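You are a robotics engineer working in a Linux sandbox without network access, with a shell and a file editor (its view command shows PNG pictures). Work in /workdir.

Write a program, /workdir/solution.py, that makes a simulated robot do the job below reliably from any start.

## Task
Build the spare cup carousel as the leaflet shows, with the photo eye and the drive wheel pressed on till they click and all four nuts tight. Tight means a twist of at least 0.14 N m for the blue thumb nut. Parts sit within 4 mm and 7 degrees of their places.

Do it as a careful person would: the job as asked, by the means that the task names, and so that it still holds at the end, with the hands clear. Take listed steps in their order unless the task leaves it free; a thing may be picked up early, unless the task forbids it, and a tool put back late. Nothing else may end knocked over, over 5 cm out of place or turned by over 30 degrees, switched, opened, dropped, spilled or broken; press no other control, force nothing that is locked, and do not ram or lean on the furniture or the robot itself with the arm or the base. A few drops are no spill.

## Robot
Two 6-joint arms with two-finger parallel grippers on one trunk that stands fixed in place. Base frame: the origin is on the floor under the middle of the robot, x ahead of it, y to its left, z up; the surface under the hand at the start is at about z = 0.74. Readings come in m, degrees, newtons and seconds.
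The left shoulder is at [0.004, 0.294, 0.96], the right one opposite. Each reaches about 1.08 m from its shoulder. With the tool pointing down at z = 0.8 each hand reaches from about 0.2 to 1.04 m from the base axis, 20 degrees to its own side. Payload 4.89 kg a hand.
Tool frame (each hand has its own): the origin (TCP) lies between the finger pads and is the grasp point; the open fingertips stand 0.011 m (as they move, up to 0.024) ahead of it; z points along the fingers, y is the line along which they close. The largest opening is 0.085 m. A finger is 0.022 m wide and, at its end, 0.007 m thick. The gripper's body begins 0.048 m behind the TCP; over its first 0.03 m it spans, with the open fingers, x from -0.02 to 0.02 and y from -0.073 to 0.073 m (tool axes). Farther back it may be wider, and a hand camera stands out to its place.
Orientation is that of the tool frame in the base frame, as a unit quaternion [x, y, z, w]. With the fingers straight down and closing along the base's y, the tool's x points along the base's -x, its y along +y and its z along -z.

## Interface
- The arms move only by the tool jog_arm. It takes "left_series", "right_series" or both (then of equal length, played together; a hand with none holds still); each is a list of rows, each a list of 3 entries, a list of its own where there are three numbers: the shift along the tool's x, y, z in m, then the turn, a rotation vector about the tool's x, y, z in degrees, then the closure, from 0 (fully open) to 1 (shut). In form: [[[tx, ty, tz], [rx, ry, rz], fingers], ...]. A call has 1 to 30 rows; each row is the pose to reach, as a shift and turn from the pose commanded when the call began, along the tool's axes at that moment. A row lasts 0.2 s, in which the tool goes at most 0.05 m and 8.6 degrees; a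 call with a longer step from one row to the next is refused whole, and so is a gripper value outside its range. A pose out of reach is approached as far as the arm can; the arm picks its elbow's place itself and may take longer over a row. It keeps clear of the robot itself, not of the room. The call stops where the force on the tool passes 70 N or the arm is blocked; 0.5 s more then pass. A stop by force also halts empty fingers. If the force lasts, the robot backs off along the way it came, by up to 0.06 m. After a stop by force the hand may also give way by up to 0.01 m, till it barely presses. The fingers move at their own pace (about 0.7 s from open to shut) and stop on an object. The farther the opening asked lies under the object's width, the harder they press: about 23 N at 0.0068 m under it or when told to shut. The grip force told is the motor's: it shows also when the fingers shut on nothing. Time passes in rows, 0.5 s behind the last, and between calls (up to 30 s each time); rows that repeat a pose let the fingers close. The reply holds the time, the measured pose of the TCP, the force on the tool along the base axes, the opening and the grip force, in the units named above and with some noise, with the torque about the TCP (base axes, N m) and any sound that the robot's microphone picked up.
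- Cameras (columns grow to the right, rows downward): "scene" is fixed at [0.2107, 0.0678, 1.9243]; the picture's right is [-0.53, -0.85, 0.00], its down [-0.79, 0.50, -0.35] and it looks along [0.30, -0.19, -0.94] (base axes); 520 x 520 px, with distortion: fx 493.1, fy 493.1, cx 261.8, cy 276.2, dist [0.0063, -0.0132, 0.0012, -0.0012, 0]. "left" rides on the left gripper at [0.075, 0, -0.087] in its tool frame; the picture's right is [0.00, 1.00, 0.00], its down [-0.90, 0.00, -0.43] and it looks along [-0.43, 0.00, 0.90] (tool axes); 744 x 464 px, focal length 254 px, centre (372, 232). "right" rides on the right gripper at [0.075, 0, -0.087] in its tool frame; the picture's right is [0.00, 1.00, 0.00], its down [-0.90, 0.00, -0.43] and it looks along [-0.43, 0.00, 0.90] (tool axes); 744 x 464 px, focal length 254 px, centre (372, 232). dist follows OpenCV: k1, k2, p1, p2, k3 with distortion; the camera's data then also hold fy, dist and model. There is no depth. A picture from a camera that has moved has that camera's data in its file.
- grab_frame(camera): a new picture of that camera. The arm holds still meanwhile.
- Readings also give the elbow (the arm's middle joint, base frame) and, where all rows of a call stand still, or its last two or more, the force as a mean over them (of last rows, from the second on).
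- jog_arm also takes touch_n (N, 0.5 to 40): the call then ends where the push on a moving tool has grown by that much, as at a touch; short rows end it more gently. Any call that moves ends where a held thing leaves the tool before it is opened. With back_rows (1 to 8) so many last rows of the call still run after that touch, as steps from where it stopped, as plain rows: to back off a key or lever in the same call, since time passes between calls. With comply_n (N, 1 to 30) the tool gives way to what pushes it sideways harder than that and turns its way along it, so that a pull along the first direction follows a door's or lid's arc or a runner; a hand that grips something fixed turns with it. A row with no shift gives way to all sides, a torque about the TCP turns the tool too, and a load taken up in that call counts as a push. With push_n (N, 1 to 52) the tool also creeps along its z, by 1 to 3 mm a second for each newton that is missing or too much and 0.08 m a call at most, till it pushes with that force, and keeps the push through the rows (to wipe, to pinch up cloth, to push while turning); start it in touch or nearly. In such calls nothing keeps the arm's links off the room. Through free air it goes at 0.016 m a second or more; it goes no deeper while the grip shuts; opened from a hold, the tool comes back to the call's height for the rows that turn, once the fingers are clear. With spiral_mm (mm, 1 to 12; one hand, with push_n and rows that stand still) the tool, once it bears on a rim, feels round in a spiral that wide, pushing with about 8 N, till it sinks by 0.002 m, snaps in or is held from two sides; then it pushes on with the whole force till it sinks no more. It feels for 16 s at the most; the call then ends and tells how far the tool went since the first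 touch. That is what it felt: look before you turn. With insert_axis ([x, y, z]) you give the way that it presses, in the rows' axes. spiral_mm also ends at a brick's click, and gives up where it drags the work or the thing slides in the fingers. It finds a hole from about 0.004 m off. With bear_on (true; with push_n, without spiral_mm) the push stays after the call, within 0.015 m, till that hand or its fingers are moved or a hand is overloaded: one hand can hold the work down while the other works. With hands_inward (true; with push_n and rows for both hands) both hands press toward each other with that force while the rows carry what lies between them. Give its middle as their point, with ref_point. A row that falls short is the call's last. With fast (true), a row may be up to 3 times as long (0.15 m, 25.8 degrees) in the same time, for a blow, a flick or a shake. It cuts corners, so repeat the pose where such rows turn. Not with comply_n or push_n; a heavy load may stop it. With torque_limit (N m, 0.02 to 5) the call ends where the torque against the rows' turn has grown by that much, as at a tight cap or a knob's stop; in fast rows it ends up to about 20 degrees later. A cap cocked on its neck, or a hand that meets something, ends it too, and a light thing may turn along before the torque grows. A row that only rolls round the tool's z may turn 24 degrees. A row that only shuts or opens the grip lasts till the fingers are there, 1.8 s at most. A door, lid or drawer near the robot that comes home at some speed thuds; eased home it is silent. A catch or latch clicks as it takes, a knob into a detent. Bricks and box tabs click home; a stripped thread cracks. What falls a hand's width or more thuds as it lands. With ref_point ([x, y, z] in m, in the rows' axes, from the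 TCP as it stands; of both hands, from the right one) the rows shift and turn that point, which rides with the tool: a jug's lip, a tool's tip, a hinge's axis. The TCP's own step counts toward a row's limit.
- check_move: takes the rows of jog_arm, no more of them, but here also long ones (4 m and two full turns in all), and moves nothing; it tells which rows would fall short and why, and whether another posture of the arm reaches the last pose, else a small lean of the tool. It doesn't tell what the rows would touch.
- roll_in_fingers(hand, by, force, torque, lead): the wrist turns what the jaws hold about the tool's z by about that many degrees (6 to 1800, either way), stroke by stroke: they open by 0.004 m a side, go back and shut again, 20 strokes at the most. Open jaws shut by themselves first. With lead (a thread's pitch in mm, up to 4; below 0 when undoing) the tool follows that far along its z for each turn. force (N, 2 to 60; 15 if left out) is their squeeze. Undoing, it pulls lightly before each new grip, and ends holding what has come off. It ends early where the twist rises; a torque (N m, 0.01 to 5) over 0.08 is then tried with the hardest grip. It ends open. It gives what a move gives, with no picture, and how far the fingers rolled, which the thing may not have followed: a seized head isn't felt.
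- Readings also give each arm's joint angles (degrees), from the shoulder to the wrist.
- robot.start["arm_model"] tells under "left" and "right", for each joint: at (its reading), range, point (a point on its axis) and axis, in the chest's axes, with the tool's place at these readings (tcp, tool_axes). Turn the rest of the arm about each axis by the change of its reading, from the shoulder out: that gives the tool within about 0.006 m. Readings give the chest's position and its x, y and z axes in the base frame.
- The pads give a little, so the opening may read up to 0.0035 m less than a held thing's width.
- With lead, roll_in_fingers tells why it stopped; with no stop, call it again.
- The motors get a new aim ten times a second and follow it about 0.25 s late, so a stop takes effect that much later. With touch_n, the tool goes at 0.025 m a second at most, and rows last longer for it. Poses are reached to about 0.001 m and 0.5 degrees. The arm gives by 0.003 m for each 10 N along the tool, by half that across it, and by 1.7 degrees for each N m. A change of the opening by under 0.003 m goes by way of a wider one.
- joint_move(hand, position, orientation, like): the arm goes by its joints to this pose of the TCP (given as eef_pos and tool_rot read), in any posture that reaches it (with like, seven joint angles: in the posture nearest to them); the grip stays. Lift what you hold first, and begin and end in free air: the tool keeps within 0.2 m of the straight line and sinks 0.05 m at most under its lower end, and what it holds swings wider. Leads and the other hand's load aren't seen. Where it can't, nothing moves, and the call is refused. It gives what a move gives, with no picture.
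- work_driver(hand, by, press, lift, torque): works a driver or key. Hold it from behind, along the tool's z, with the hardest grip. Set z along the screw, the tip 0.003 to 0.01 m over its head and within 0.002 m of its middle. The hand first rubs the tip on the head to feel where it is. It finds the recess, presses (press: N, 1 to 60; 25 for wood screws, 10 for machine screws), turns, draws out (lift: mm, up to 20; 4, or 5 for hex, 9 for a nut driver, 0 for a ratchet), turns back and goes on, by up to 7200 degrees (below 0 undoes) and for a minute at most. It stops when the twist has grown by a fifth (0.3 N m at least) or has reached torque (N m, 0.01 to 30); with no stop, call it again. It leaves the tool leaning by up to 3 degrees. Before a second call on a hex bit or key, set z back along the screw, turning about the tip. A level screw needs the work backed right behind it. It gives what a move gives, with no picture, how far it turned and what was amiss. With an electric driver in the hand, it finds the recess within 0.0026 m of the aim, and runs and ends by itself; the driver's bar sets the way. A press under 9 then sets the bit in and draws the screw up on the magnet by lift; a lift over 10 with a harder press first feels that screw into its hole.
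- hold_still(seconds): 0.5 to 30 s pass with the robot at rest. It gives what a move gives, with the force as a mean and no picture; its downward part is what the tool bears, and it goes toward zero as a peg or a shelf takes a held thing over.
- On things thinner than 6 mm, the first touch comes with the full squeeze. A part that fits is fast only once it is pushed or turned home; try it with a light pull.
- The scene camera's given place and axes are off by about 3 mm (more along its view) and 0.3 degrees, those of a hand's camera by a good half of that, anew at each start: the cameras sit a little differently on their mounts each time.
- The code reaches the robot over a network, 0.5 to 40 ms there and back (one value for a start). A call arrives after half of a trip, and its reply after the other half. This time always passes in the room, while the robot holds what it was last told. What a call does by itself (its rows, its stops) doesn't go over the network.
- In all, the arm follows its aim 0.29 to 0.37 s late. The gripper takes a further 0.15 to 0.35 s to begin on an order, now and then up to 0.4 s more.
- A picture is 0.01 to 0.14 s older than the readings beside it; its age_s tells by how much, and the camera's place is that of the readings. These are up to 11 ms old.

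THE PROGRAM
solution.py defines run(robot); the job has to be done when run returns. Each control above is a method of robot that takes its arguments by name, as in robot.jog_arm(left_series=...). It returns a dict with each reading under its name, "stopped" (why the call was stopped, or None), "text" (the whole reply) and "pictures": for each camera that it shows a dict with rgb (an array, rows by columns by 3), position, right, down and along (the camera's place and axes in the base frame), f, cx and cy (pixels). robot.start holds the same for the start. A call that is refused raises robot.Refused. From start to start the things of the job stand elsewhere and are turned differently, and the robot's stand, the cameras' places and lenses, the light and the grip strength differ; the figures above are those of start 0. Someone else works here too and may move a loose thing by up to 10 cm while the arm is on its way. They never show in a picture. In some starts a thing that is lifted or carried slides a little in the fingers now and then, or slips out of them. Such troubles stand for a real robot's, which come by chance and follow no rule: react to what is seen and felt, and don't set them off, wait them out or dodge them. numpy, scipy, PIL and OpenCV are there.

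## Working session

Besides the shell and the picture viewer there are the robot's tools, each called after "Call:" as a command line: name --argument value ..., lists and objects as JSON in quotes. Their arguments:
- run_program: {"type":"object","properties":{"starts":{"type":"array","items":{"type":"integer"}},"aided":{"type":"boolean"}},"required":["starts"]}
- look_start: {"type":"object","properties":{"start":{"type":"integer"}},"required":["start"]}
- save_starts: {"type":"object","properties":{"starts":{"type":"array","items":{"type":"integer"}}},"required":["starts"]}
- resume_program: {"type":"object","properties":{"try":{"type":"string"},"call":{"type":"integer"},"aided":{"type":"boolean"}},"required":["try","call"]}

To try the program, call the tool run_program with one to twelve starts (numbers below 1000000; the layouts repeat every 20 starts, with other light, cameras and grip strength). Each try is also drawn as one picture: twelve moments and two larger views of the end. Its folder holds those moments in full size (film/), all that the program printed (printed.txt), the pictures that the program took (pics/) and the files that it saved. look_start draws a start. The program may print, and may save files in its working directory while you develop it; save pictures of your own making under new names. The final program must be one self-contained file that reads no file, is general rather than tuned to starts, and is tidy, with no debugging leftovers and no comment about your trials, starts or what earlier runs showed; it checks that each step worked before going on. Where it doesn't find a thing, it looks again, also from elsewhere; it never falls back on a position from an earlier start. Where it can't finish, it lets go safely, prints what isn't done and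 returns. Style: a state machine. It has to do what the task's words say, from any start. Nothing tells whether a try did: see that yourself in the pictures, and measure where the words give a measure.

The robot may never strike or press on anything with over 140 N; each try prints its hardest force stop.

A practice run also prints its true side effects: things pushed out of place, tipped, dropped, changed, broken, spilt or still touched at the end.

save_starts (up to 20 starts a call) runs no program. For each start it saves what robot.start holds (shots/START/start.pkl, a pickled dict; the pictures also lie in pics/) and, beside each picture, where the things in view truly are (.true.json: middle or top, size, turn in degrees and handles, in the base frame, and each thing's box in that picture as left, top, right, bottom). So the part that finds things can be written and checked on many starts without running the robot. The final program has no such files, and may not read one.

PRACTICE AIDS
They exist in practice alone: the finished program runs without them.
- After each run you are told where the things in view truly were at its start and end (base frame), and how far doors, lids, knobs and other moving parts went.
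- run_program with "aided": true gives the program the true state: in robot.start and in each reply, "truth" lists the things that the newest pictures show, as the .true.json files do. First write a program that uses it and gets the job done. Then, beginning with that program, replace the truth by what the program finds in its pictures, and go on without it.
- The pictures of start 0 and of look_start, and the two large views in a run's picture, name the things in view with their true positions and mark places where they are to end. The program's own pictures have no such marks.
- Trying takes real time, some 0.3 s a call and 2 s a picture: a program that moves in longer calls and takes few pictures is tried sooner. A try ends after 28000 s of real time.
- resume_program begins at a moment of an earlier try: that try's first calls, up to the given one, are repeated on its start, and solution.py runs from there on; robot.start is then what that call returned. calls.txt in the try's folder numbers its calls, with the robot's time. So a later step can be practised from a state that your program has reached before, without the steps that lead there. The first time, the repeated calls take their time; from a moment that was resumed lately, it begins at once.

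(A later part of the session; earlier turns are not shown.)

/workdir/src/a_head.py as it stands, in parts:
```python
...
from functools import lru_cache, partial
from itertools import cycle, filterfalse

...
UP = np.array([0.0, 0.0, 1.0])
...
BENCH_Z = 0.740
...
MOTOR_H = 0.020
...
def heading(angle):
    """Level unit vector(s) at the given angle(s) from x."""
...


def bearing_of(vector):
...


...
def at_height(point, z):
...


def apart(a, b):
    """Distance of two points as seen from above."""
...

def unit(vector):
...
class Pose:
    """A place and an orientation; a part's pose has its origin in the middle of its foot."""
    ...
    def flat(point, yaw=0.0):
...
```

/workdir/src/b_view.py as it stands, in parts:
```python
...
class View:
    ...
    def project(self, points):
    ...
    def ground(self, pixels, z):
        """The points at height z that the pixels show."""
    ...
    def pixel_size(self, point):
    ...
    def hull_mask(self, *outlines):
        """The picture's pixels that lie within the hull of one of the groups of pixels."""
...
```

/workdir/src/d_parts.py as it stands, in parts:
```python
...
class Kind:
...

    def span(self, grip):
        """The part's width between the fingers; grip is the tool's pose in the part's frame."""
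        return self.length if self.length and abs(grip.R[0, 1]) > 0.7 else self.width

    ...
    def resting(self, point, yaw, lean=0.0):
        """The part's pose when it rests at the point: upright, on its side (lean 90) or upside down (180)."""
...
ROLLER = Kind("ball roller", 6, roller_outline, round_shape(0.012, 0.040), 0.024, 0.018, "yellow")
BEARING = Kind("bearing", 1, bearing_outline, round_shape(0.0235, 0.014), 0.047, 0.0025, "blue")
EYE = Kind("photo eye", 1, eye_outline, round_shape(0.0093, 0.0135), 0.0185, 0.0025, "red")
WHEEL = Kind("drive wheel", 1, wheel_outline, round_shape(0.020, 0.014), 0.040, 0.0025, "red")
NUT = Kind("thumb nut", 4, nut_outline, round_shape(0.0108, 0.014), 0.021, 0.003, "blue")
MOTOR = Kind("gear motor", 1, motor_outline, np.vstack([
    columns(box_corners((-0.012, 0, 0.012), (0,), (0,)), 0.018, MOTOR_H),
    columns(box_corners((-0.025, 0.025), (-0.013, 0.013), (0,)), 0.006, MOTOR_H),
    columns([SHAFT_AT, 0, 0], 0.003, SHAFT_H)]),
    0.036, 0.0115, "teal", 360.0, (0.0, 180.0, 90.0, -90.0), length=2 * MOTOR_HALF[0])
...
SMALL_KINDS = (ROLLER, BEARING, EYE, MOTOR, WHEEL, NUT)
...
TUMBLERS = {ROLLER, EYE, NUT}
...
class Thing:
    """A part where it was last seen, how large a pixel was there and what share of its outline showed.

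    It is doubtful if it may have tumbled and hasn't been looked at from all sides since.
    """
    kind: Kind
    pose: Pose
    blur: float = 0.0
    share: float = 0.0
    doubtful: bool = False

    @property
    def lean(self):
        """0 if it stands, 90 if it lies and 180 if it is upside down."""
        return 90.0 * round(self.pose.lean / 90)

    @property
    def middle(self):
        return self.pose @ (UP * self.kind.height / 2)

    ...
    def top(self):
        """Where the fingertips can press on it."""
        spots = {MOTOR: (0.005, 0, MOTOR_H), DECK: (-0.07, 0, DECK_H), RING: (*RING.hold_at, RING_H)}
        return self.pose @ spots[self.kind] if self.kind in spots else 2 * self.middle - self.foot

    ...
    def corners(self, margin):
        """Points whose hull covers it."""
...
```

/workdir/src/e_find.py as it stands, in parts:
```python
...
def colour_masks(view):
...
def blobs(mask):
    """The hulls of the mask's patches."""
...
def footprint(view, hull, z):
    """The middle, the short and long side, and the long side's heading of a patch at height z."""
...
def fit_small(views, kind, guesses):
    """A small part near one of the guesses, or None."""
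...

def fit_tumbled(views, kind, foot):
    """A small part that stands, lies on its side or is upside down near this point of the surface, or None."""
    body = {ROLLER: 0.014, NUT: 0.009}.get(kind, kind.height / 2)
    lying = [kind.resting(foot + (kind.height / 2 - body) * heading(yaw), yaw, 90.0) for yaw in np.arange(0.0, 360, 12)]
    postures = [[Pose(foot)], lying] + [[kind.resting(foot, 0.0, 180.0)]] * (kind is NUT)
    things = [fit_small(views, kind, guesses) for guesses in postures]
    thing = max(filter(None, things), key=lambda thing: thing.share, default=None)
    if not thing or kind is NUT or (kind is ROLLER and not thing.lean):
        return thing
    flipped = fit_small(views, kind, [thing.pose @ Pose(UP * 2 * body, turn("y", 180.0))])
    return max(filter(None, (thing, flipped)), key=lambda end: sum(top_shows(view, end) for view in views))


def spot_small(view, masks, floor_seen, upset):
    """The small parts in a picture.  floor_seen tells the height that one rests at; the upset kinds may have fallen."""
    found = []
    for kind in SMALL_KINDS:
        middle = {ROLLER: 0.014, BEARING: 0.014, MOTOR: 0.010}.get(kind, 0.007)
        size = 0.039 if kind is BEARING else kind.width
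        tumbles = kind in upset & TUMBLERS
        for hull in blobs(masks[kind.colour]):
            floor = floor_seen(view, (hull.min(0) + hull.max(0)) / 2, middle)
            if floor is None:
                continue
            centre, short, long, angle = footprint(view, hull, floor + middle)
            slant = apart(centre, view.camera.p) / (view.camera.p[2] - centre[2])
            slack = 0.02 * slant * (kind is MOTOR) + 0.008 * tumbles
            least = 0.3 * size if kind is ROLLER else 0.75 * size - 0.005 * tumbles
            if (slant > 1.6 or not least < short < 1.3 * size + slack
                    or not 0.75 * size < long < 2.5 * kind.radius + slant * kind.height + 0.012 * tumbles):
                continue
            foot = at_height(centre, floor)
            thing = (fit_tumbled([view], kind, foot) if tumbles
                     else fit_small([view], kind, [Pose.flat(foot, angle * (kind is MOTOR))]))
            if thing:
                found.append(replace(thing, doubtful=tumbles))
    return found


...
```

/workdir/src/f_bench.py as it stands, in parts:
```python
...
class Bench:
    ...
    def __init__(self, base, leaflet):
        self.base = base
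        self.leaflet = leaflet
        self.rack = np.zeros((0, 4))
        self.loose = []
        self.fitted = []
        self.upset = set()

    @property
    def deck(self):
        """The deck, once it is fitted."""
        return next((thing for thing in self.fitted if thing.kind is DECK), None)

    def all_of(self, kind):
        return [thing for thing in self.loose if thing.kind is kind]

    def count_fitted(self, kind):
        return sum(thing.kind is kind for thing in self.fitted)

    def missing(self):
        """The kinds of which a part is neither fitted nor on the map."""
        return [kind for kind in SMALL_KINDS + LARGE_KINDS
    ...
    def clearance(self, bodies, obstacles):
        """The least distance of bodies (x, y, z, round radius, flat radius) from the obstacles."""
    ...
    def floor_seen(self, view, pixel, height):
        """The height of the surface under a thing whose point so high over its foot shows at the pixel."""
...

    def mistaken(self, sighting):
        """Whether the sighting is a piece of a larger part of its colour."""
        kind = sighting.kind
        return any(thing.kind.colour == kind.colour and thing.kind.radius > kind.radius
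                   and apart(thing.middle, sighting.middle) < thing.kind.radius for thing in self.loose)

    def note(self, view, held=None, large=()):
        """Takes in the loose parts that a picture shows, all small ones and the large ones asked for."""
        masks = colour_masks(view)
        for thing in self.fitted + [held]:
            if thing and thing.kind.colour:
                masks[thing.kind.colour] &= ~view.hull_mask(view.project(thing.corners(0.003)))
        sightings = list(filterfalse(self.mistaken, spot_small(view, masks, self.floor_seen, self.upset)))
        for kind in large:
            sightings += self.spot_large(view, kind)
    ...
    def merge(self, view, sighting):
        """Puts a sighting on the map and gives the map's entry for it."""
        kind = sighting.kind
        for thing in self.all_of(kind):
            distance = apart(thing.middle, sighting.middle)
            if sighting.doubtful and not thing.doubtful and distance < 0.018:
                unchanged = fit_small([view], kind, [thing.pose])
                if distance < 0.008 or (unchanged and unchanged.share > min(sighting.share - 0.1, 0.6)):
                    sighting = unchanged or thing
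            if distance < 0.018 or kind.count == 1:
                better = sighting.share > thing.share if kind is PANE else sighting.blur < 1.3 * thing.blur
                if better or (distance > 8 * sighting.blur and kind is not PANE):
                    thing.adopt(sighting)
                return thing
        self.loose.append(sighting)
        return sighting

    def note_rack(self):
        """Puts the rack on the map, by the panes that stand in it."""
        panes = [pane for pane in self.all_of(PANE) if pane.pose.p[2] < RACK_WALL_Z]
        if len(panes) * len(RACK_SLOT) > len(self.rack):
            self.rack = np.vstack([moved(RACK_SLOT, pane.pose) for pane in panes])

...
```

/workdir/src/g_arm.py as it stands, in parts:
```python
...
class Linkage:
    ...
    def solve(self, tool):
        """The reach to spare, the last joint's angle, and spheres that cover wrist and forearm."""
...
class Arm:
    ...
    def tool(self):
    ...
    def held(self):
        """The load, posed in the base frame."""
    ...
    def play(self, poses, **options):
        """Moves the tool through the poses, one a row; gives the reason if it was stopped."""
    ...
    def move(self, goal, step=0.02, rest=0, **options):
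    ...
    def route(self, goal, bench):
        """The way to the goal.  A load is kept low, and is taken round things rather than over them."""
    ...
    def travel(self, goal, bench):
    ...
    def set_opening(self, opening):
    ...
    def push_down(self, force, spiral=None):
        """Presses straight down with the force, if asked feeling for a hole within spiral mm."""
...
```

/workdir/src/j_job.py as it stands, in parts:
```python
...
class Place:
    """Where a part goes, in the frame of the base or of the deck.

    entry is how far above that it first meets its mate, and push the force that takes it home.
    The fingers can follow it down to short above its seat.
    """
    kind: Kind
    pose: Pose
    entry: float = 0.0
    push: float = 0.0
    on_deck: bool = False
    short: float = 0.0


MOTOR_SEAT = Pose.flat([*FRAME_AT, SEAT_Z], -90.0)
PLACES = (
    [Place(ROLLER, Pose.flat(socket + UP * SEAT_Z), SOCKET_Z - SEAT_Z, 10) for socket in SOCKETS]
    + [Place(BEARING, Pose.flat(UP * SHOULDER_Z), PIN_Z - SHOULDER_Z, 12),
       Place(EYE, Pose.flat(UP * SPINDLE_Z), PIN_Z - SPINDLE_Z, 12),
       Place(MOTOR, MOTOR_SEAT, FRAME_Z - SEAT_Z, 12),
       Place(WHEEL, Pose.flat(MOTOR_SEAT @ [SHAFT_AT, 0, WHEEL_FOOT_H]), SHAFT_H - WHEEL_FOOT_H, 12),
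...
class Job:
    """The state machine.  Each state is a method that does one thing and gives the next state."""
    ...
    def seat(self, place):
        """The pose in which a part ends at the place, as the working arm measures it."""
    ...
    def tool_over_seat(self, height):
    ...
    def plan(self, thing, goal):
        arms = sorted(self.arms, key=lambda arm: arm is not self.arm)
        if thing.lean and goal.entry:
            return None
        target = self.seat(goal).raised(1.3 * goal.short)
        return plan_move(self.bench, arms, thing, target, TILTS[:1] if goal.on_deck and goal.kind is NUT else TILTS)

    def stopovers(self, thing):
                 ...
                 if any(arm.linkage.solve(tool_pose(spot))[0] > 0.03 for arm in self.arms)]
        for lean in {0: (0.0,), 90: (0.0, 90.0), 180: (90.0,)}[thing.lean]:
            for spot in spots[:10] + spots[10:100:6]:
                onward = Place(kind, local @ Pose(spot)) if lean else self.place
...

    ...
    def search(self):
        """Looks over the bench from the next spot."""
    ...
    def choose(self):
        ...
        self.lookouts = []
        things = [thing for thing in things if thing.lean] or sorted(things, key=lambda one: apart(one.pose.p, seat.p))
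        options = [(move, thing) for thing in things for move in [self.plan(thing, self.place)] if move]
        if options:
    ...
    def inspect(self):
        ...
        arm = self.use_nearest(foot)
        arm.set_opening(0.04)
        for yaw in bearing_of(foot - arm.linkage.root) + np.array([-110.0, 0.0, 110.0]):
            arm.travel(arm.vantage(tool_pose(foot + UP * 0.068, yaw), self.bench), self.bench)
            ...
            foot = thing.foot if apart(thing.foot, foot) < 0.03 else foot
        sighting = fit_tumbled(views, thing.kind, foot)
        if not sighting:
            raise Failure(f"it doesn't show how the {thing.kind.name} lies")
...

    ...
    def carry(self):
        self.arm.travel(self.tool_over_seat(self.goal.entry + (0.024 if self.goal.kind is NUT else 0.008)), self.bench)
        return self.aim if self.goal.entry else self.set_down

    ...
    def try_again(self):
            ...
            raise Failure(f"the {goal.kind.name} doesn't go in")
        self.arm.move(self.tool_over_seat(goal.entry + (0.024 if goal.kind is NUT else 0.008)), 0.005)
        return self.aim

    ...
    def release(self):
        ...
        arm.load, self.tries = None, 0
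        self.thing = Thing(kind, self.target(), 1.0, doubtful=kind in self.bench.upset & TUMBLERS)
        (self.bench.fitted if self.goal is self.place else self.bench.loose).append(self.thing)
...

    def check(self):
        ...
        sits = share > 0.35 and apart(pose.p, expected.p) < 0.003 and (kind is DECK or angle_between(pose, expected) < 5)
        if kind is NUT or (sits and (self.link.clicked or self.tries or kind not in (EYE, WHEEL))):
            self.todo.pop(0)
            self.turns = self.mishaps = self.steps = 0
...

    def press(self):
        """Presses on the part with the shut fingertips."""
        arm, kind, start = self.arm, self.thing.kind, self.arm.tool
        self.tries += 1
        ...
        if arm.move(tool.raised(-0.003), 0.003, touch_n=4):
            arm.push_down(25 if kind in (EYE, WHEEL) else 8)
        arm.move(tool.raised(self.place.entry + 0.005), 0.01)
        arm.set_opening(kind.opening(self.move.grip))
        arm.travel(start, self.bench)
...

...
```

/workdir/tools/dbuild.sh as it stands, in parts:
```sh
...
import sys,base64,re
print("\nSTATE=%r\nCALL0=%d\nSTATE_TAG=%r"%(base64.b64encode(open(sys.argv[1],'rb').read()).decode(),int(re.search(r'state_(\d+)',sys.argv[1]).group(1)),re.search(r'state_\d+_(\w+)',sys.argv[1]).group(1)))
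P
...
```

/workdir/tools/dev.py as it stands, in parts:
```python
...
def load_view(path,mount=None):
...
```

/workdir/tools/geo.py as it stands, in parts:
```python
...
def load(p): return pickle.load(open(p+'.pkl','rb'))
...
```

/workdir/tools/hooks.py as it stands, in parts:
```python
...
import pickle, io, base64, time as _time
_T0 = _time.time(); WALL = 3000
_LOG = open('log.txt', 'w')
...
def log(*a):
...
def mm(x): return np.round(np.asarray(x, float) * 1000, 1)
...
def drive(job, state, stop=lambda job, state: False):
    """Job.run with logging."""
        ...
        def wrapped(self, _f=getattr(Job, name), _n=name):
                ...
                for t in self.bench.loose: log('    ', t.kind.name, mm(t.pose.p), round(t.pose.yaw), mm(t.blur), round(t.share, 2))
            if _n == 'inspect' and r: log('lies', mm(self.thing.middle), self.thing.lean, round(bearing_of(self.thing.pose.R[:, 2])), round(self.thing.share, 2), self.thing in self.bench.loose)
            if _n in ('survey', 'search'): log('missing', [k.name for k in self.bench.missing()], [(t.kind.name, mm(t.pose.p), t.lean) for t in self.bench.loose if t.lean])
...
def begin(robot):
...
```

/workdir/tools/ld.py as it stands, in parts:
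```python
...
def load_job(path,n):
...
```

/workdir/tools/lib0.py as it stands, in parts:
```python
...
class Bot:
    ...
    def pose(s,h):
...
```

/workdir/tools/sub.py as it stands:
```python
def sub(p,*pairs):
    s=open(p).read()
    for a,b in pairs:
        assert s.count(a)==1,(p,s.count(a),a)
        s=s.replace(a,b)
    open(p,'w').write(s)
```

```bash
cd /workdir && cat > /tmp/p.py <<'E'
exec(open('tools/sub.py').read())
sub('src/d_parts.py',
('''    def span(self, grip):''','''    @property
    def core(self):
        """How high over its foot the middle of its colour is."""
        return 0.014 if self in (ROLLER, BEARING) else MOTOR_H / 2 if self is MOTOR else self.height / 2

    def span(self, grip):'''),
('''    It is doubtful if it may have tumbled and hasn't been looked at from all sides since.
''','''    It is doubtful if it may have tumbled and hasn't been looked at from all sides since, and askew if
    it may lean on something, so that its pose is only a rough one.
'''),
('''    doubtful: bool = False
''','''    doubtful: bool = False
    askew: bool = False
'''),
('''spots = {MOTOR: (0.005, 0, MOTOR_H)''','''spots = {MOTOR: (0.011, 0, MOTOR_H)'''))
sub('src/e_find.py',
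('''def fit_tumbled(views, kind, foot):
    """A small part that stands, lies on its side or is upside down near this point of the surface, or None."""
    body = {ROLLER: 0.014, NUT: 0.009}.get(kind, kind.height / 2)
''','''def fit_tumbled(views, kind, foot):
    """A small part that stands, lies on its side or is upside down near this point of the surface, or None."""
    if kind not in TUMBLERS:
        return fit_small(views, kind, [Pose.flat(foot, yaw) for yaw in np.arange(0.0, kind.period / 2 or 1.0, 4.0)])
    body = 0.009 if kind is NUT else kind.core
'''),
('''def spot_small(view, masks, floor_seen, upset):
    """The small parts in a picture.  floor_seen tells the height that one rests at; the upset kinds may have fallen."""
    found = []
    for kind in SMALL_KINDS:
        middle = {ROLLER: 0.014, BEARING: 0.014, MOTOR: 0.010}.get(kind, 0.007)
        size = 0.039 if kind is BEARING else kind.width
        tumbles = kind in upset & TUMBLERS
        for hull in blobs(masks[kind.colour]):
            floor = floor_seen(view, (hull.min(0) + hull.max(0)) / 2, middle)
            if floor is None:
                continue
            centre, short, long, angle = footprint(view, hull, floor + middle)
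''','''def fit_askew(views, masks, kind, near):
    """A small part in any posture, placed where the rays through the middles of its patches meet; or None."""
    hulls, rays = [], []
    for view, mask in zip(views, masks):
        patches = blobs(mask)
        if not patches:
            return None
        hulls.append(min(patches, key=lambda hull: -cv2.pointPolygonTest(hull, view.project(near).tolist(), True)))
        moments = cv2.moments(hulls[-1])
        rays.append(unit(view.ground(np.array([moments["m10"], moments["m01"]]) / moments["m00"], 0.0) - view.camera.p))
    eyes = np.array([view.camera.p for view in views])[..., None]
    across = np.array([np.eye(3) - np.outer(ray, ray) for ray in rays])
    core = np.linalg.solve(across.sum(0), (across @ eyes).sum(0))
    if np.abs(across @ (core - eyes)).max() > 0.006:
        return None
    core, prints = core.ravel(), [footprint(view, hull, core[2, 0]) for view, hull in zip(views, hulls)]
    yaw = bearing_of(sum((long - short) * heading(2 * angle) for _, short, long, angle in prints)) / 2
    lean, height = (90.0, kind.width / 2) if kind is ROLLER else (0.0, kind.core)
    foot = at_height(core, max(core[2] - height, BENCH_Z))
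    return Thing(kind, kind.resting(foot, yaw, lean), views[0].pixel_size(core), askew=True)


def spot_small(view, masks, floor_seen, upset):
    """The small parts in a picture; floor_seen tells the height that one rests at.

    The upset kinds may have fallen.  Where no outline fits a patch of theirs, it is given as askew.
    """
    found = []
    for kind in SMALL_KINDS:
        size, tumbles = 0.039 if kind is BEARING else kind.width, kind in upset
        for hull in blobs(masks[kind.colour]):
            floor = floor_seen(view, (hull.min(0) + hull.max(0)) / 2, kind.core)
            if floor is None:
                continue
            centre, short, long, angle = footprint(view, hull, floor + kind.core)
'''),
('''            foot = at_height(centre, floor)
            thing = (fit_tumbled([view], kind, foot) if tumbles
                     else fit_small([view], kind, [Pose.flat(foot, angle * (kind is MOTOR))]))
            if thing:
                found.append(replace(thing, doubtful=tumbles))
    return found
''','''            guess = Pose.flat(at_height(centre, floor), angle * (kind is MOTOR))
            if tumbles:
                thing = fit_tumbled([view], kind, guess.p) or Thing(kind, guess, view.pixel_size(centre), askew=True)
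                found.append(replace(thing, doubtful=True))
            else:
                found.append(fit_small([view], kind, [guess]))
    return list(filter(None, found))
'''))
sub('src/f_bench.py',
('''    def mistaken(self, sighting):
        """Whether the sighting is a piece of a larger part of its colour."""
        kind = sighting.kind
        return any(thing.kind.colour == kind.colour and thing.kind.radius > kind.radius
                   and apart(thing.middle, sighting.middle) < thing.kind.radius for thing in self.loose)

    def note(self, view, held=None, large=()):
        """Takes in the loose parts that a picture shows, all small ones and the large ones asked for."""
        masks = colour_masks(view)
        for thing in self.fitted + [held]:
            if thing and thing.kind.colour:
                masks[thing.kind.colour] &= ~view.hull_mask(view.project(thing.corners(0.003)))
        sightings = list(filterfalse(self.mistaken, spot_small(view, masks, self.floor_seen, self.upset)))
''','''    def loose_masks(self, view, held=None):
        """The colour masks of a picture, without the parts that are fitted or held."""
        masks = colour_masks(view)
        for thing in self.fitted + [held]:
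            if thing and thing.kind.colour:
                masks[thing.kind.colour] &= ~view.hull_mask(view.project(thing.corners(0.003)))
        return masks

    def credible(self, sighting, held):
        """A piece of a larger part of the same colour is no part, and a mere patch counts only for a lost one."""
        kind = sighting.kind
        near = [thing for thing in self.loose if apart(thing.middle, sighting.middle) < max(thing.kind.radius, 0.018)]
        if any(thing.kind.colour == kind.colour and thing.kind.radius > kind.radius for thing in near):
            return False
        if sighting.askew and not any(thing.kind is kind and thing.askew for thing in near):
            return not held and kind in self.missing()
        return True

    def note(self, view, held=None, large=()):
        """Takes in the loose parts that a picture shows, all small ones and the large ones asked for."""
        sightings = [thing for thing in spot_small(view, self.loose_masks(view, held), self.floor_seen, self.upset)
                     if self.credible(thing, held)]
'''),
('''            if sighting.doubtful and not thing.doubtful and distance < 0.018:
''','''            if sighting.doubtful and not thing.doubtful and distance < 0.018:
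                if thing.askew:
                    return thing
'''),
('''    def note_rack(self):
''','''    def judge(self, views, thing, foot):
        """How a small part lies near this point, by pictures from several sides; None if they don't show it."""
        kind, sighting = thing.kind, fit_tumbled(views, thing.kind, foot)
        if sighting and kind not in TUMBLERS:
            obstacles = self.obstacles(without=thing)
            bodies = Thing(kind, Pose(at_height(sighting.pose.p, BENCH_Z), sighting.pose.R)).bodies()
            if self.clearance(bodies, obstacles[obstacles[:, 2] > BENCH_Z + 0.003]) < 0.003:
                sighting = None
        masks = [self.loose_masks(view)[kind.colour] for view in views]
        return sighting or fit_askew(views, masks, kind, foot + UP * kind.core)

    def note_rack(self):
'''))
sub('src/a_head.py',('from itertools import cycle, filterfalse','from itertools import cycle'))
sub('src/j_job.py',
('''        if thing.lean and goal.entry:
''','''        if (thing.lean or thing.askew) and goal.entry:
'''),
('''        for lean in {0: (0.0,), 90: (0.0, 90.0), 180: (90.0,)}[thing.lean]:
''','''        for lean in (thing.lean,) if thing.askew else {0: (0.0,), 90: (0.0, 90.0), 180: (90.0,)}[thing.lean]:
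'''),
('''        things = [thing for thing in things if thing.lean] or sorted(things, key=lambda one: apart(one.pose.p, seat.p))
''','''        things.sort(key=lambda thing: apart(thing.pose.p, seat.p))
        things = [thing for thing in things if thing.lean or thing.askew] or things
'''),
('''        arm.set_opening(0.04)
''','''        arm.set_opening(thing.kind.width + 0.018)
'''),
('''        sighting = fit_tumbled(views, thing.kind, foot)
''','''        sighting = self.bench.judge(views, thing, foot)
'''),
('''        self.arm.travel(self.tool_over_seat(self.goal.entry + (0.024 if self.goal.kind is NUT else 0.008)), self.bench)
''','''        self.arm.travel(self.tool_over_seat(self.goal.standoff), self.bench)
'''),
('''        self.arm.move(self.tool_over_seat(goal.entry + (0.024 if goal.kind is NUT else 0.008)), 0.005)
''','''        self.arm.move(self.tool_over_seat(goal.standoff), 0.005)
'''),
('''    short: float = 0.0

''','''    short: float = 0.0

    @property
    def standoff(self):
        """How far above its seat the part is brought, and looked at."""
        return self.entry + (0.024 if self.kind is NUT else 0.008 if self.entry else 0.016)

'''),
('''doubtful=kind in self.bench.upset & TUMBLERS)''','''doubtful=kind in self.bench.upset and kind in SMALL_KINDS)'''),
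('''        if kind is NUT or (sits and (self.link.clicked or self.tries or kind not in (EYE, WHEEL))):
''','''        unfelt = not self.tries and (kind is MOTOR or (kind in (EYE, WHEEL) and not self.link.clicked))
        if kind is NUT or (sits and not unfelt and not thing.askew):
'''),
('''        """Presses on the part with the shut fingertips."""
''','''        """Presses on the part with the shut fingertips, and feels whether it stands proud."""
'''),
('''            arm.push_down(25 if kind in (EYE, WHEEL) else 8)
''','''            arm.push_down(25 if kind in (EYE, WHEEL) else 8)
        self.thing.askew = arm.tool.p[2] > tool.p[2] + 0.0025
'''))
E
python3 /tmp/p.py && tools/build.sh && cat > /tmp/a24.py <<'E'
exec(open('/workdir/tools/ld.py').read())
import glob,re
def state(s,n):
    f=[f for f in sorted(glob.glob(f'runs/023_start{s}/state_*.bin')) if int(re.search(r'state_(\d+)',f).group(1))<n][-1]
    return load_job(f,s%20)[1].bench
for s,kind,ns in ((116,MOTOR,(214,217,219)),(103,MOTOR,(213,216)),(106,MOTOR,(196,199)),(101,WHEEL,None)):
    if ns is None:
        L=open(f'runs/023_start{s}/log.txt').read(); ns=[int(x) for x in re.findall(r'#(\d+) PIC',L[L.index('DROP drive'):])][:4]
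    B=state(s,ns[0]); B.upset.add(kind); V=[load_view(f'runs/023_start{s}/v{n}') for n in ns]
    for n,v in zip(ns,V):
        t0=time.time(); seen=B.note(v); print(s,n,[(mm(t.middle),round(t.pose.yaw),round(t.share,2),t.askew) for t in seen if t.kind is kind],round(time.time()-t0,1))
    t=B.all_of(kind)[0]; r=B.judge(V,t,t.foot); print('  judge',r and (mm(r.middle),round(r.pose.yaw),r.askew))
E
python3 /tmp/a24.py
```

```text
2188 solution.py
116 214 [(array([ 613.9, -193.6,  757. ]), -27, 0.62, False)] 0.2
116 217 [] 0.2
116 219 [] 0.2
  judge (array([ 612.8, -191.9,  765. ]), -28, True)
103 213 [(array([649.8, -22.3, 767.1]), -143, 0.49, False)] 0.2
103 216 [(array([655.9, -21.5, 767.1]), -141, 0.51, False)] 0.1
  judge (array([650.9, -23.5, 772.2]), 37, True)
106 196 [(array([ 609.7, -189.4,  757. ]), -101, 0.65, False)] 0.2
106 199 [(array([ 612.5, -180.9,  757. ]), -103, 0.49, False)] 0.1
  judge (array([ 609.3, -189. ,  767.6]), 77, True)
101 273 [(array([594.4, -15.8, 757. ]), 0, 0.0, True)] 0.1
101 276 [(array([586.1, -10.8, 757. ]), 0, 0.0, True)] 0.0
101 279 [(array([605.3, -12. , 757. ]), 0, 0.0, True)] 0.1
101 282 [] 0.1
  judge (array([589.4, -20. , 783.1]), 72, True)
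```

```bash
cd /workdir && cat > /tmp/p.py <<'E'
exec(open('tools/sub.py').read())
sub('src/d_parts.py',
('''        return 0.014 if self in (ROLLER, BEARING) else MOTOR_H / 2 if self is MOTOR else self.height / 2
''','''        return 0.014 if self in (ROLLER, BEARING, MOTOR) else self.height / 2
'''))
sub('src/e_find.py',
('''def fit_askew(views, masks, kind, near):
    """A small part in any posture, placed where the rays through the middles of its patches meet; or None."""
    hulls, rays = [], []
    for view, mask in zip(views, masks):
        patches = blobs(mask)
        if not patches:
            return None
        hulls.append(min(patches, key=lambda hull: -cv2.pointPolygonTest(hull, view.project(near).tolist(), True)))
''','''def fit_askew(views, masks, kind, foot):
    """A small part in any posture, placed where the rays through the middles of its patches meet; or None."""
    hulls, rays = [], []
    for view, mask in zip(views, masks):
        patches, pixel = blobs(mask), view.project(foot + UP * kind.core).tolist()
        if not patches:
            return None
        hulls.append(max(patches, key=lambda hull: cv2.pointPolygonTest(hull, pixel, True)))
'''),
('''max(core[2] - height, BENCH_Z))''','''max(core[2] - height, foot[2]))'''))
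sub('src/f_bench.py',
('''        kind = sighting.kind
        near = [thing for thing in self.loose if apart(thing.middle, sighting.middle) < max(thing.kind.radius, 0.018)]
        if any(thing.kind.colour == kind.colour and thing.kind.radius > kind.radius for thing in near):
            return False
        if sighting.askew and not any(thing.kind is kind and thing.askew for thing in near):
            return not held and kind in self.missing()
        return True
''','''        kind, distances = sighting.kind, {thing: apart(thing.middle, sighting.middle) for thing in self.loose}
        if any(thing.kind.colour == kind.colour and thing.kind.radius > max(kind.radius, distance)
               for thing, distance in distances.items()):
            return False
        if sighting.askew and not any(thing.askew and distances[thing] < 0.03 for thing in self.all_of(kind)):
            return not held and kind in self.missing()
        return True
'''),
('''            if sighting.doubtful and not thing.doubtful and distance < 0.018:
                if thing.askew:
                    return thing
''','''            if thing.askew and not thing.doubtful and distance < 0.03:
                return thing
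            if sighting.doubtful and not thing.doubtful and distance < 0.018:
'''),
('''fit_askew(views, masks, kind, foot + UP * kind.core)''','''fit_askew(views, masks, kind, foot)'''))
E
python3 /tmp/p.py && tools/build.sh && python3 /tmp/a24.py | grep judge; cat > /tmp/e5.py <<'E'
def run(robot):
    job,state=begin(robot); rng=np.random.default_rng(abs(int(robot.start['left_ft_force'][0]*10+robot.start['right_ft_force'][2]*100+robot.start['left_eef_pos'][0]*1e5)))
    done={}; _carry=Job.carry
    job.todo=[PLACES[i] for i in (3,4,6,7,8,9)]; ROLLER.count=6
    def carry(self):
        k=self.goal.kind; arm=self.arm
        if done.get(k,0)>=(2 if k in (ROLLER,MOTOR) else 1) or self.goal is not self.place: return _carry(self)
        done[k]=done.get(k,0)+1
        way=arm.route(self.tool_over_seat(self.goal.standoff),self.bench)
        near=[i for i,p in enumerate(way) if apart((p@arm.load.pose).p,self.bench.base.p)<0.172]; n=rng.choice(near[:max(3,len(near)*2//3)])+1
        arm.play(way[:n]); load=arm.load; log('DROP',k.name,mm(arm.held.pose.p),'r',mm(apart(arm.held.pose.p,self.bench.base.p)))
        arm.load=None; arm.set_opening(arm.opening+0.008); arm.load=load; arm.set_opening(0.0)
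        log('REGRIPPED'); return _carry(self)
    Job.carry=carry
    drive(job,state,lambda j,s:s=='choose' and not j.todo)
E
sed -i 's/WALL = 3000/WALL = 2000/' tools/hooks.py; sed -i "s/self.thing.lean, round(bearing_of/self.thing.lean, 'ASKEW' * self.thing.askew, round(bearing_of/" tools/hooks.py; tools/dbuild.sh /tmp/e5.py
```

```text
2188 solution.py
  judge (array([ 612.8, -191.9,  761. ]), -28, True)
  judge (array([650.9, -23.5, 768.2]), 37, True)
  judge (array([ 609.3, -189. ,  763.6]), 77, True)
  judge (array([589.4, -20. , 783.1]), 72, True)
2303 solution.py
```

Call:
run_program --starts '[120,127,129,131]'

```text
start 120: the program ran to its end; ended at 980 s after 441 calls; force stops 0; side effects: none; picture: runs/024_start120/film.png
truly, at the start (base frame, m): yellow ball roller middle [0.771, -0.519, 0.76], turned -32.0 degrees; yellow ball roller middle [0.543, -0.446, 0.76], turned -40.0 degrees; yellow ball roller middle [0.592, -0.407, 0.76], turned -104.0 degrees; yellow ball roller middle [0.486, -0.311, 0.76], turned 32.0 degrees; yellow ball roller middle [0.493, -0.459, 0.76], turned 49.0 degrees; yellow ball roller middle [0.601, -0.233, 0.76], turned -49.0 degrees; ball bearing middle [0.528, -0.23, 0.747], turned 123.0 degrees; green gear motor middle [0.473, -0.07, 0.757], turned 100.0 degrees; carousel deck middle [0.645, 0.361, 0.758], turned 133.0 degrees; hub ring middle [0.774, -0.208, 0.746], turned 85.0 degrees; curved drum pane middle [0.745, -0.382, 0.825], turned 0.0 degrees; curved drum pane middle [0.745, -0.418, 0.825], turned 0.0 degrees; curved drum pane middle [0.745, -0.454, 0.825], turned 0.0 degrees; red photo eye middle [0.558, -0.343, 0.747], turned 66.0 degrees; orange drive wheel middle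 [0.67, -0.319, 0.747], turned -106.0 degrees; blue thumb nut middle [0.665, -0.551, 0.747], turned 147.0 degrees
truly, at the end (base frame, m): yellow ball roller middle [0.771, -0.519, 0.76], turned -32.0 degrees; yellow ball roller middle [0.543, -0.446, 0.76], turned -40.0 degrees; yellow ball roller middle [0.592, -0.407, 0.76], turned -104.0 degrees; yellow ball roller middle [0.588, -0.126, 0.772], turned 48.0 degrees; yellow ball roller middle [0.53, -0.025, 0.772], turned -150.0 degrees; ball bearing middle [0.645, -0.026, 0.785], turned 130.0 degrees; green gear motor middle [0.645, -0.092, 0.769], turned -90.0 degrees; carousel deck middle [0.645, 0.361, 0.758], turned 133.0 degrees; hub ring middle [0.774, -0.208, 0.746], turned 85.0 degrees; curved drum pane middle [0.745, -0.382, 0.825], turned 0.0 degrees; curved drum pane middle [0.745, -0.418, 0.825], turned 0.0 degrees; curved drum pane middle [0.745, -0.454, 0.825], turned 0.0 degrees; red photo eye middle [0.645, -0.026, 0.801], turned -71.0 degrees; orange drive wheel middle [0.645, -0.079, 0.783], turned 176.0 degrees; blue thumb nut middle [0.665, -0.551, 0.747], turned 147.0 degrees; blue thumb nut middle [0.655, -0.226, 0.747], turned -163.0 degrees
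Mishap: the ball roller slipped out of the fingers
Mishap: the ball roller slipped out of the fingers
Mishap: the bearing slipped out of the fingers
Mishap: the photo eye slipped out of the fingers
Mishap: the gear motor slipped out of the fingers
Mishap: the gear motor slipped out of the fingers
Mishap: the drive wheel slipped out of the fingers

start 127: the program ran to its end; ended at 842 s after 415 calls; force stops 0; side effects: none; picture: runs/024_start127/film.png
truly, at the start (base frame, m): yellow ball roller middle [0.438, -0.123, 0.76], turned -127.0 degrees; yellow ball roller middle [0.591, -0.468, 0.76], turned -122.0 degrees; yellow ball roller middle [0.442, -0.258, 0.76], turned 102.0 degrees; yellow ball roller middle [0.445, -0.392, 0.76], turned 169.0 degrees; yellow ball roller middle [0.8, -0.418, 0.76], turned 19.0 degrees; yellow ball roller middle [0.489, -0.535, 0.76], turned -68.0 degrees; ball bearing middle [0.532, -0.356, 0.747], turned 101.0 degrees; green gear motor middle [0.514, -0.272, 0.757], turned -83.0 degrees; carousel deck middle [0.621, 0.351, 0.758], turned -80.0 degrees; hub ring middle [0.697, -0.256, 0.746], turned 78.0 degrees; curved drum pane middle [0.695, -0.382, 0.825], turned 0.0 degrees; curved drum pane middle [0.695, -0.418, 0.825], turned 0.0 degrees; curved drum pane middle [0.695, -0.454, 0.825], turned 0.0 degrees; red photo eye middle [0.427, -0.065, 0.747], turned -5.0 degrees; orange drive wheel middle [0.474, -0.187, 0.747], turned 59.0 degrees; blue thumb nut middle [0.531, -0.202, 0.747], turned -98.0 degrees
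truly, at the end (base frame, m): yellow ball roller middle [0.48, -0.026, 0.772], turned -114.0 degrees; yellow ball roller middle [0.591, -0.468, 0.76], turned -122.0 degrees; yellow ball roller middle [0.538, -0.126, 0.772], turned 117.0 degrees; yellow ball roller middle [0.445, -0.392, 0.76], turned 169.0 degrees; yellow ball roller middle [0.8, -0.418, 0.76], turned 19.0 degrees; yellow ball roller middle [0.489, -0.535, 0.76], turned -68.0 degrees; ball bearing middle [0.595, -0.026, 0.785], turned 176.0 degrees; green gear motor middle [0.595, -0.091, 0.769], turned -90.0 degrees; carousel deck middle [0.621, 0.351, 0.758], turned -80.0 degrees; hub ring middle [0.697, -0.256, 0.746], turned 78.0 degrees; curved drum pane middle [0.695, -0.382, 0.825], turned 0.0 degrees; curved drum pane middle [0.695, -0.418, 0.825], turned 0.0 degrees; curved drum pane middle [0.695, -0.454, 0.825], turned 0.0 degrees; red photo eye middle [0.595, -0.026, 0.801], turned 45.0 degrees; orange drive wheel middle [0.595, -0.078, 0.783], turned 81.0 degrees; blue thumb nut middle [0.531, -0.202, 0.747], turned -98.0 degrees
Mishap: the ball roller slipped out of the fingers
Mishap: the ball roller slipped out of the fingers
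Mishap: the bearing slipped out of the fingers
Mishap: the photo eye slipped out of the fingers
Mishap: the gear motor slipped out of the fingers
Mishap: the gear motor slipped out of the fingers
Mishap: the fingers didn't close on the gear motor
Mishap: the drive wheel slipped out of the fingers

start 129: the program ran to its end; ended at 1693 s after 786 calls; force stops 1, the hardest at 70 N; side effects: spare roller4 on the floor; picture: runs/024_start129/film.png
truly, at the start (base frame, m): yellow ball roller middle [0.478, -0.423, 0.76], turned -52.0 degrees; yellow ball roller middle [0.582, -0.316, 0.76], turned 100.0 degrees; yellow ball roller middle [0.578, -0.441, 0.76], turned 134.0 degrees; yellow ball roller middle [0.451, -0.275, 0.76], turned -124.0 degrees; yellow ball roller middle [0.578, -0.224, 0.76], turned 167.0 degrees; yellow ball roller middle [0.492, -0.492, 0.76], turned -67.0 degrees; ball bearing middle [0.424, -0.197, 0.747], turned -127.0 degrees; green gear motor middle [0.507, -0.159, 0.757], turned -11.0 degrees; carousel deck middle [0.611, 0.297, 0.758], turned 82.0 degrees; hub ring middle [0.69, -0.185, 0.746], turned 27.0 degrees; curved drum pane middle [0.695, -0.332, 0.825], turned 0.0 degrees; curved drum pane middle [0.695, -0.368, 0.825], turned 0.0 degrees; curved drum pane middle [0.695, -0.404, 0.825], turned 0.0 degrees; red photo eye middle [0.43, -0.119, 0.747], turned -105.0 degrees; orange drive wheel middle [0.474, -0.341, 0.747], turned -156.0 degrees; blue thumb nut middle [0.579, -0.513, 0.747], turned -88.0 degrees
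truly, at the end (base frame, m): yellow ball roller middle [0.537, -0.076, 0.772], turned 131.0 degrees; yellow ball roller middle [0.578, -0.441, 0.76], turned 134.0 degrees; yellow ball roller middle [0.479, 0.024, 0.772], turned -91.0 degrees; yellow ball roller middle [0.492, -0.492, 0.76], turned -67.0 degrees; ball bearing middle [0.595, 0.024, 0.785], turned -130.0 degrees; green gear motor middle [0.595, -0.042, 0.769], turned -91.0 degrees; carousel deck middle [0.611, 0.297, 0.758], turned 82.0 degrees; hub ring middle [0.69, -0.185, 0.746], turned 27.0 degrees; curved drum pane middle [0.695, -0.332, 0.825], turned 0.0 degrees; curved drum pane middle [0.695, -0.368, 0.825], turned 0.0 degrees; curved drum pane middle [0.695, -0.404, 0.825], turned 0.0 degrees; red photo eye middle [0.595, 0.024, 0.801], turned -174.0 degrees; blue thumb nut middle [0.579, -0.513, 0.747], turned -88.0 degrees; blue thumb nut middle [0.853, -0.221, 0.747], turned 11.0 degrees; blue thumb nut middle [0.427, 0.126, 0.747], turned 178.0 degrees; blue thumb nut middle [0.763, -0.069, 0.747], turned 14.0 degrees
Mishap: the ball roller slipped out of the fingers
Mishap: the ball roller slipped out of the fingers
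Mishap: it doesn't show how the ball roller lies
Mishap: the right arm was stopped on its way: stopped in row 8 (right hand): the force on the tool passed its limit at 70 N (the readings are from after the stop); the commanded pose is now the measured one
Mishap: the bearing slipped out of the fingers
Mishap: the photo eye slipped out of the fingers
Mishap: the gear motor slipped out of the fingers
Mishap: the gear motor slipped out of the fingers
WALL

start 131: the program ran to its end; ended at 1016 s after 549 calls; force stops 0; side effects: spare eye is still touched; picture: runs/024_start131/film.png
truly, at the start (base frame, m): yellow ball roller middle [0.415, -0.054, 0.76], turned -26.0 degrees; yellow ball roller middle [0.497, -0.224, 0.76], turned 56.0 degrees; yellow ball roller middle [0.421, 0.028, 0.76], turned -40.0 degrees; yellow ball roller middle [0.42, -0.261, 0.76], turned -155.0 degrees; yellow ball roller middle [0.404, -0.141, 0.76], turned 30.0 degrees; yellow ball roller middle [0.676, -0.352, 0.76], turned 170.0 degrees; ball bearing middle [0.521, -0.054, 0.747], turned -36.0 degrees; green gear motor middle [0.493, -0.144, 0.757], turned 3.0 degrees; carousel deck middle [0.553, 0.574, 0.758], turned 128.0 degrees; hub ring middle [0.667, -0.049, 0.746], turned -123.0 degrees; curved drum pane middle [0.645, -0.182, 0.825], turned 0.0 degrees; curved drum pane middle [0.645, -0.218, 0.825], turned 0.0 degrees; curved drum pane middle [0.645, -0.254, 0.825], turned 0.0 degrees; red photo eye middle [0.395, 0.071, 0.747], turned -84.0 degrees; orange drive wheel middle [0.588, -0.329, 0.747], turned -33.0 degrees; blue thumb nut middle [0.483, -0.312, 0.747], turned 14.0 degrees
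truly, at the end (base frame, m): 
Mishap: the ball roller slipped out of the fingers
Mishap: the ball roller slipped out of the fingers
Mishap: the bearing slipped out of the fingers
Mishap: the photo eye is no longer where it was
Mishap: no photo eye is to be seen
Mishap: no photo eye is to be seen
Mishap: no photo eye is to be seen
Mishap: no photo eye is to be seen
Mishap: no photo eye is to be seen
Mishap: no photo eye is to be seen
Not done: photo eye, gear motor, drive wheel
```

```bash
cd /workdir; F='^DROP|^plan|^FAIL|^lies|^-- draw_out|^-- put_back|^-- press'; echo == 129; grep -E "$F" runs/024_start129/log.txt | cut -c1-120 | awk '{k=$1$2$3$4; if(k!=p)print; p=k}' | head -48; echo == 131; grep -E "$F" runs/024_start131/log.txt | cut -c1-120 | head -30
```

```text
== 129
plan right tilt 0 cost 0.53 from [ 576.7 -225.   740. ] lean 0 FINAL
DROP ball roller [539.  -33.2 789.6] r 80.2
FAIL the ball roller slipped out of the fingers
lies [538.5 -46.  767.1] 90.0 ASKEW -9 0.0 True
-- draw_out ball roller 13
lies [531.9 -31.2 766.7] 90.0 ASKEW -9 0.0 True
-- draw_out ball roller 13
lies [524.9 -17.5 766.4] 90.0 ASKEW -10 0.0 True
plan right tilt 0 cost 1.05 from [505.2 -14.1 766.4] lean 90 STOPOVER [ 556.8 -173.8  752. ]
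lies [ 582.9 -172.   752. ] 90.0  0 0.87 True
plan right tilt -45 cost 1.23 from [ 562.9 -172.2  752. ] lean 90 STOPOVER [ 576.8 -203.8  740. ]
lies [ 576.2 -203.6  760. ] 0.0  0 0.74 True
plan right tilt 0 cost 0.54 from [ 576.2 -203.6  740. ] lean 0 FINAL
DROP ball roller [519.5 -68.7 790. ] r 119.6
FAIL the ball roller slipped out of the fingers
FAIL it doesn't show how the ball roller lies
lies [ 434.  -329.2  760. ] 0.0  0 0.6 True
lies [ 434.9 -329.5  752. ] 90.0 ASKEW 71 0.0 True
-- draw_out ball roller 13
FAIL the right arm was stopped on its way: stopped in row 8 (right hand): the force on the tool passed its limit at 70 N
plan left tilt 0 cost 0.53 from [ 433.1 -328.8  740. ] lean 0 FINAL
DROP bearing [500.  -34.3 764.8] r 111.4
FAIL the bearing slipped out of the fingers
lies [500.2 -34.4 757. ] 0.0 ASKEW 0 0.0 True
plan left tilt 0 cost 0.61 from [500.2 -34.4 750. ] lean 0 STOPOVER [438.4 197.8 740. ]
lies [438.9 195.1 747. ] 0.0  0 0.85 True
plan left tilt 0 cost 0.72 from [438.9 195.1 740. ] lean 0 FINAL
DROP photo eye [453.9 -54.  764.9] r 161.2
FAIL the photo eye slipped out of the fingers
lies [453.7 -54.4 746.8] 0.0  0 0.77 True
plan left tilt 24 cost 5.29 from [453.7 -54.4 740. ] lean 0 FINAL
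plan left tilt 0 cost 0.99 from [ 508.2 -160.   740. ] lean 0 FINAL
DROP gear motor [613.7 -64.8 791.6] r 91.1
FAIL the gear motor slipped out of the fingers
lies [614.5 -65.1 776.9] 0.0 ASKEW 0 0.0 True
-- draw_out gear motor 17
lies [595.8 -49.3 772.5] 0.0 ASKEW 0 0.0 True
plan left tilt 0 cost 0.98 from [595.8 -49.3 755.5] lean 0 STOPOVER [ 509.  -181.6  740. ]
lies [ 509.6 -180.6  757. ] 0.0  0 0.46 True
plan right tilt 0 cost 1.08 from [ 509.6 -180.6  740. ] lean 0 FINAL
DROP gear motor [615.3 -86.  790. ] r 112.1
FAIL the gear motor slipped out of the fingers
lies [ 613.6 -105.2  770.4] 0.0 ASKEW 0 0.0 True
plan right tilt 0 cost 0.74 from [ 613.6 -105.2  753.4] lean 0 STOPOVER [ 509.  -181.6  740. ]
lies [ 508.6 -181.1  757. ] 0.0  0 0.45 True
plan right tilt 0 cost 0.87 from [ 508.6 -181.1  740. ] lean 0 FINAL
-- press gear motor 17
== 131
plan right tilt 0 cost 0.53 from [420.1  27.7 740. ] lean 0 FINAL
DROP ball roller [428.6 147.5 790.5] r 118.8
FAIL the ball roller slipped out of the fingers
lies [369.5  35.3 752. ] 90.0  40 0.84 True
plan left tilt -45 cost 0.78 from [354.2  22.4 752. ] lean 90 STOPOVER [376.   7. 740.]
lies [377.1   6.8 760. ] 0.0  0 0.6 True
plan left tilt 0 cost 0.53 from [377.1   6.8 740. ] lean 0 FINAL
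DROP ball roller [446.   84.3 775.5] r 133.5
FAIL the ball roller slipped out of the fingers
lies [444.8  84.9 770. ] 0.0  0 0.49 True
plan left tilt 0 cost 0.53 from [444.8  84.9 750. ] lean 0 FINAL
plan left tilt 0 cost 0.53 from [416.4 -54.6 740. ] lean 0 FINAL
lies [473.8 -18.9 760. ] 0.0  0 0.54 True
plan left tilt 0 cost 0.53 from [473.8 -18.9 740. ] lean 0 FINAL
plan left tilt 0 cost 0.63 from [521.4 -54.4 740. ] lean 0 FINAL
DROP bearing [533.5  53.  775.8] r 122.2
FAIL the bearing slipped out of the fingers
lies [536.1  46.  757. ] 0.0 ASKEW 0 0.0 True
plan left tilt 0 cost 1.68 from [536.1  46.  750. ] lean 0 STOPOVER [537.4 -41.8 740. ]
lies [536.6 -41.5 747. ] 0.0  0 1.0 True
plan left tilt 0 cost 0.63 from [536.6 -41.5 740. ] lean 0 FINAL
plan left tilt 0 cost 1.11 from [395.1  71.5 740. ] lean 0 FINAL
FAIL the photo eye is no longer where it was
FAIL no photo eye is to be seen
FAIL no photo eye is to be seen
FAIL no photo eye is to be seen
FAIL no photo eye is to be seen
FAIL no photo eye is to be seen
FAIL no photo eye is to be seen
```

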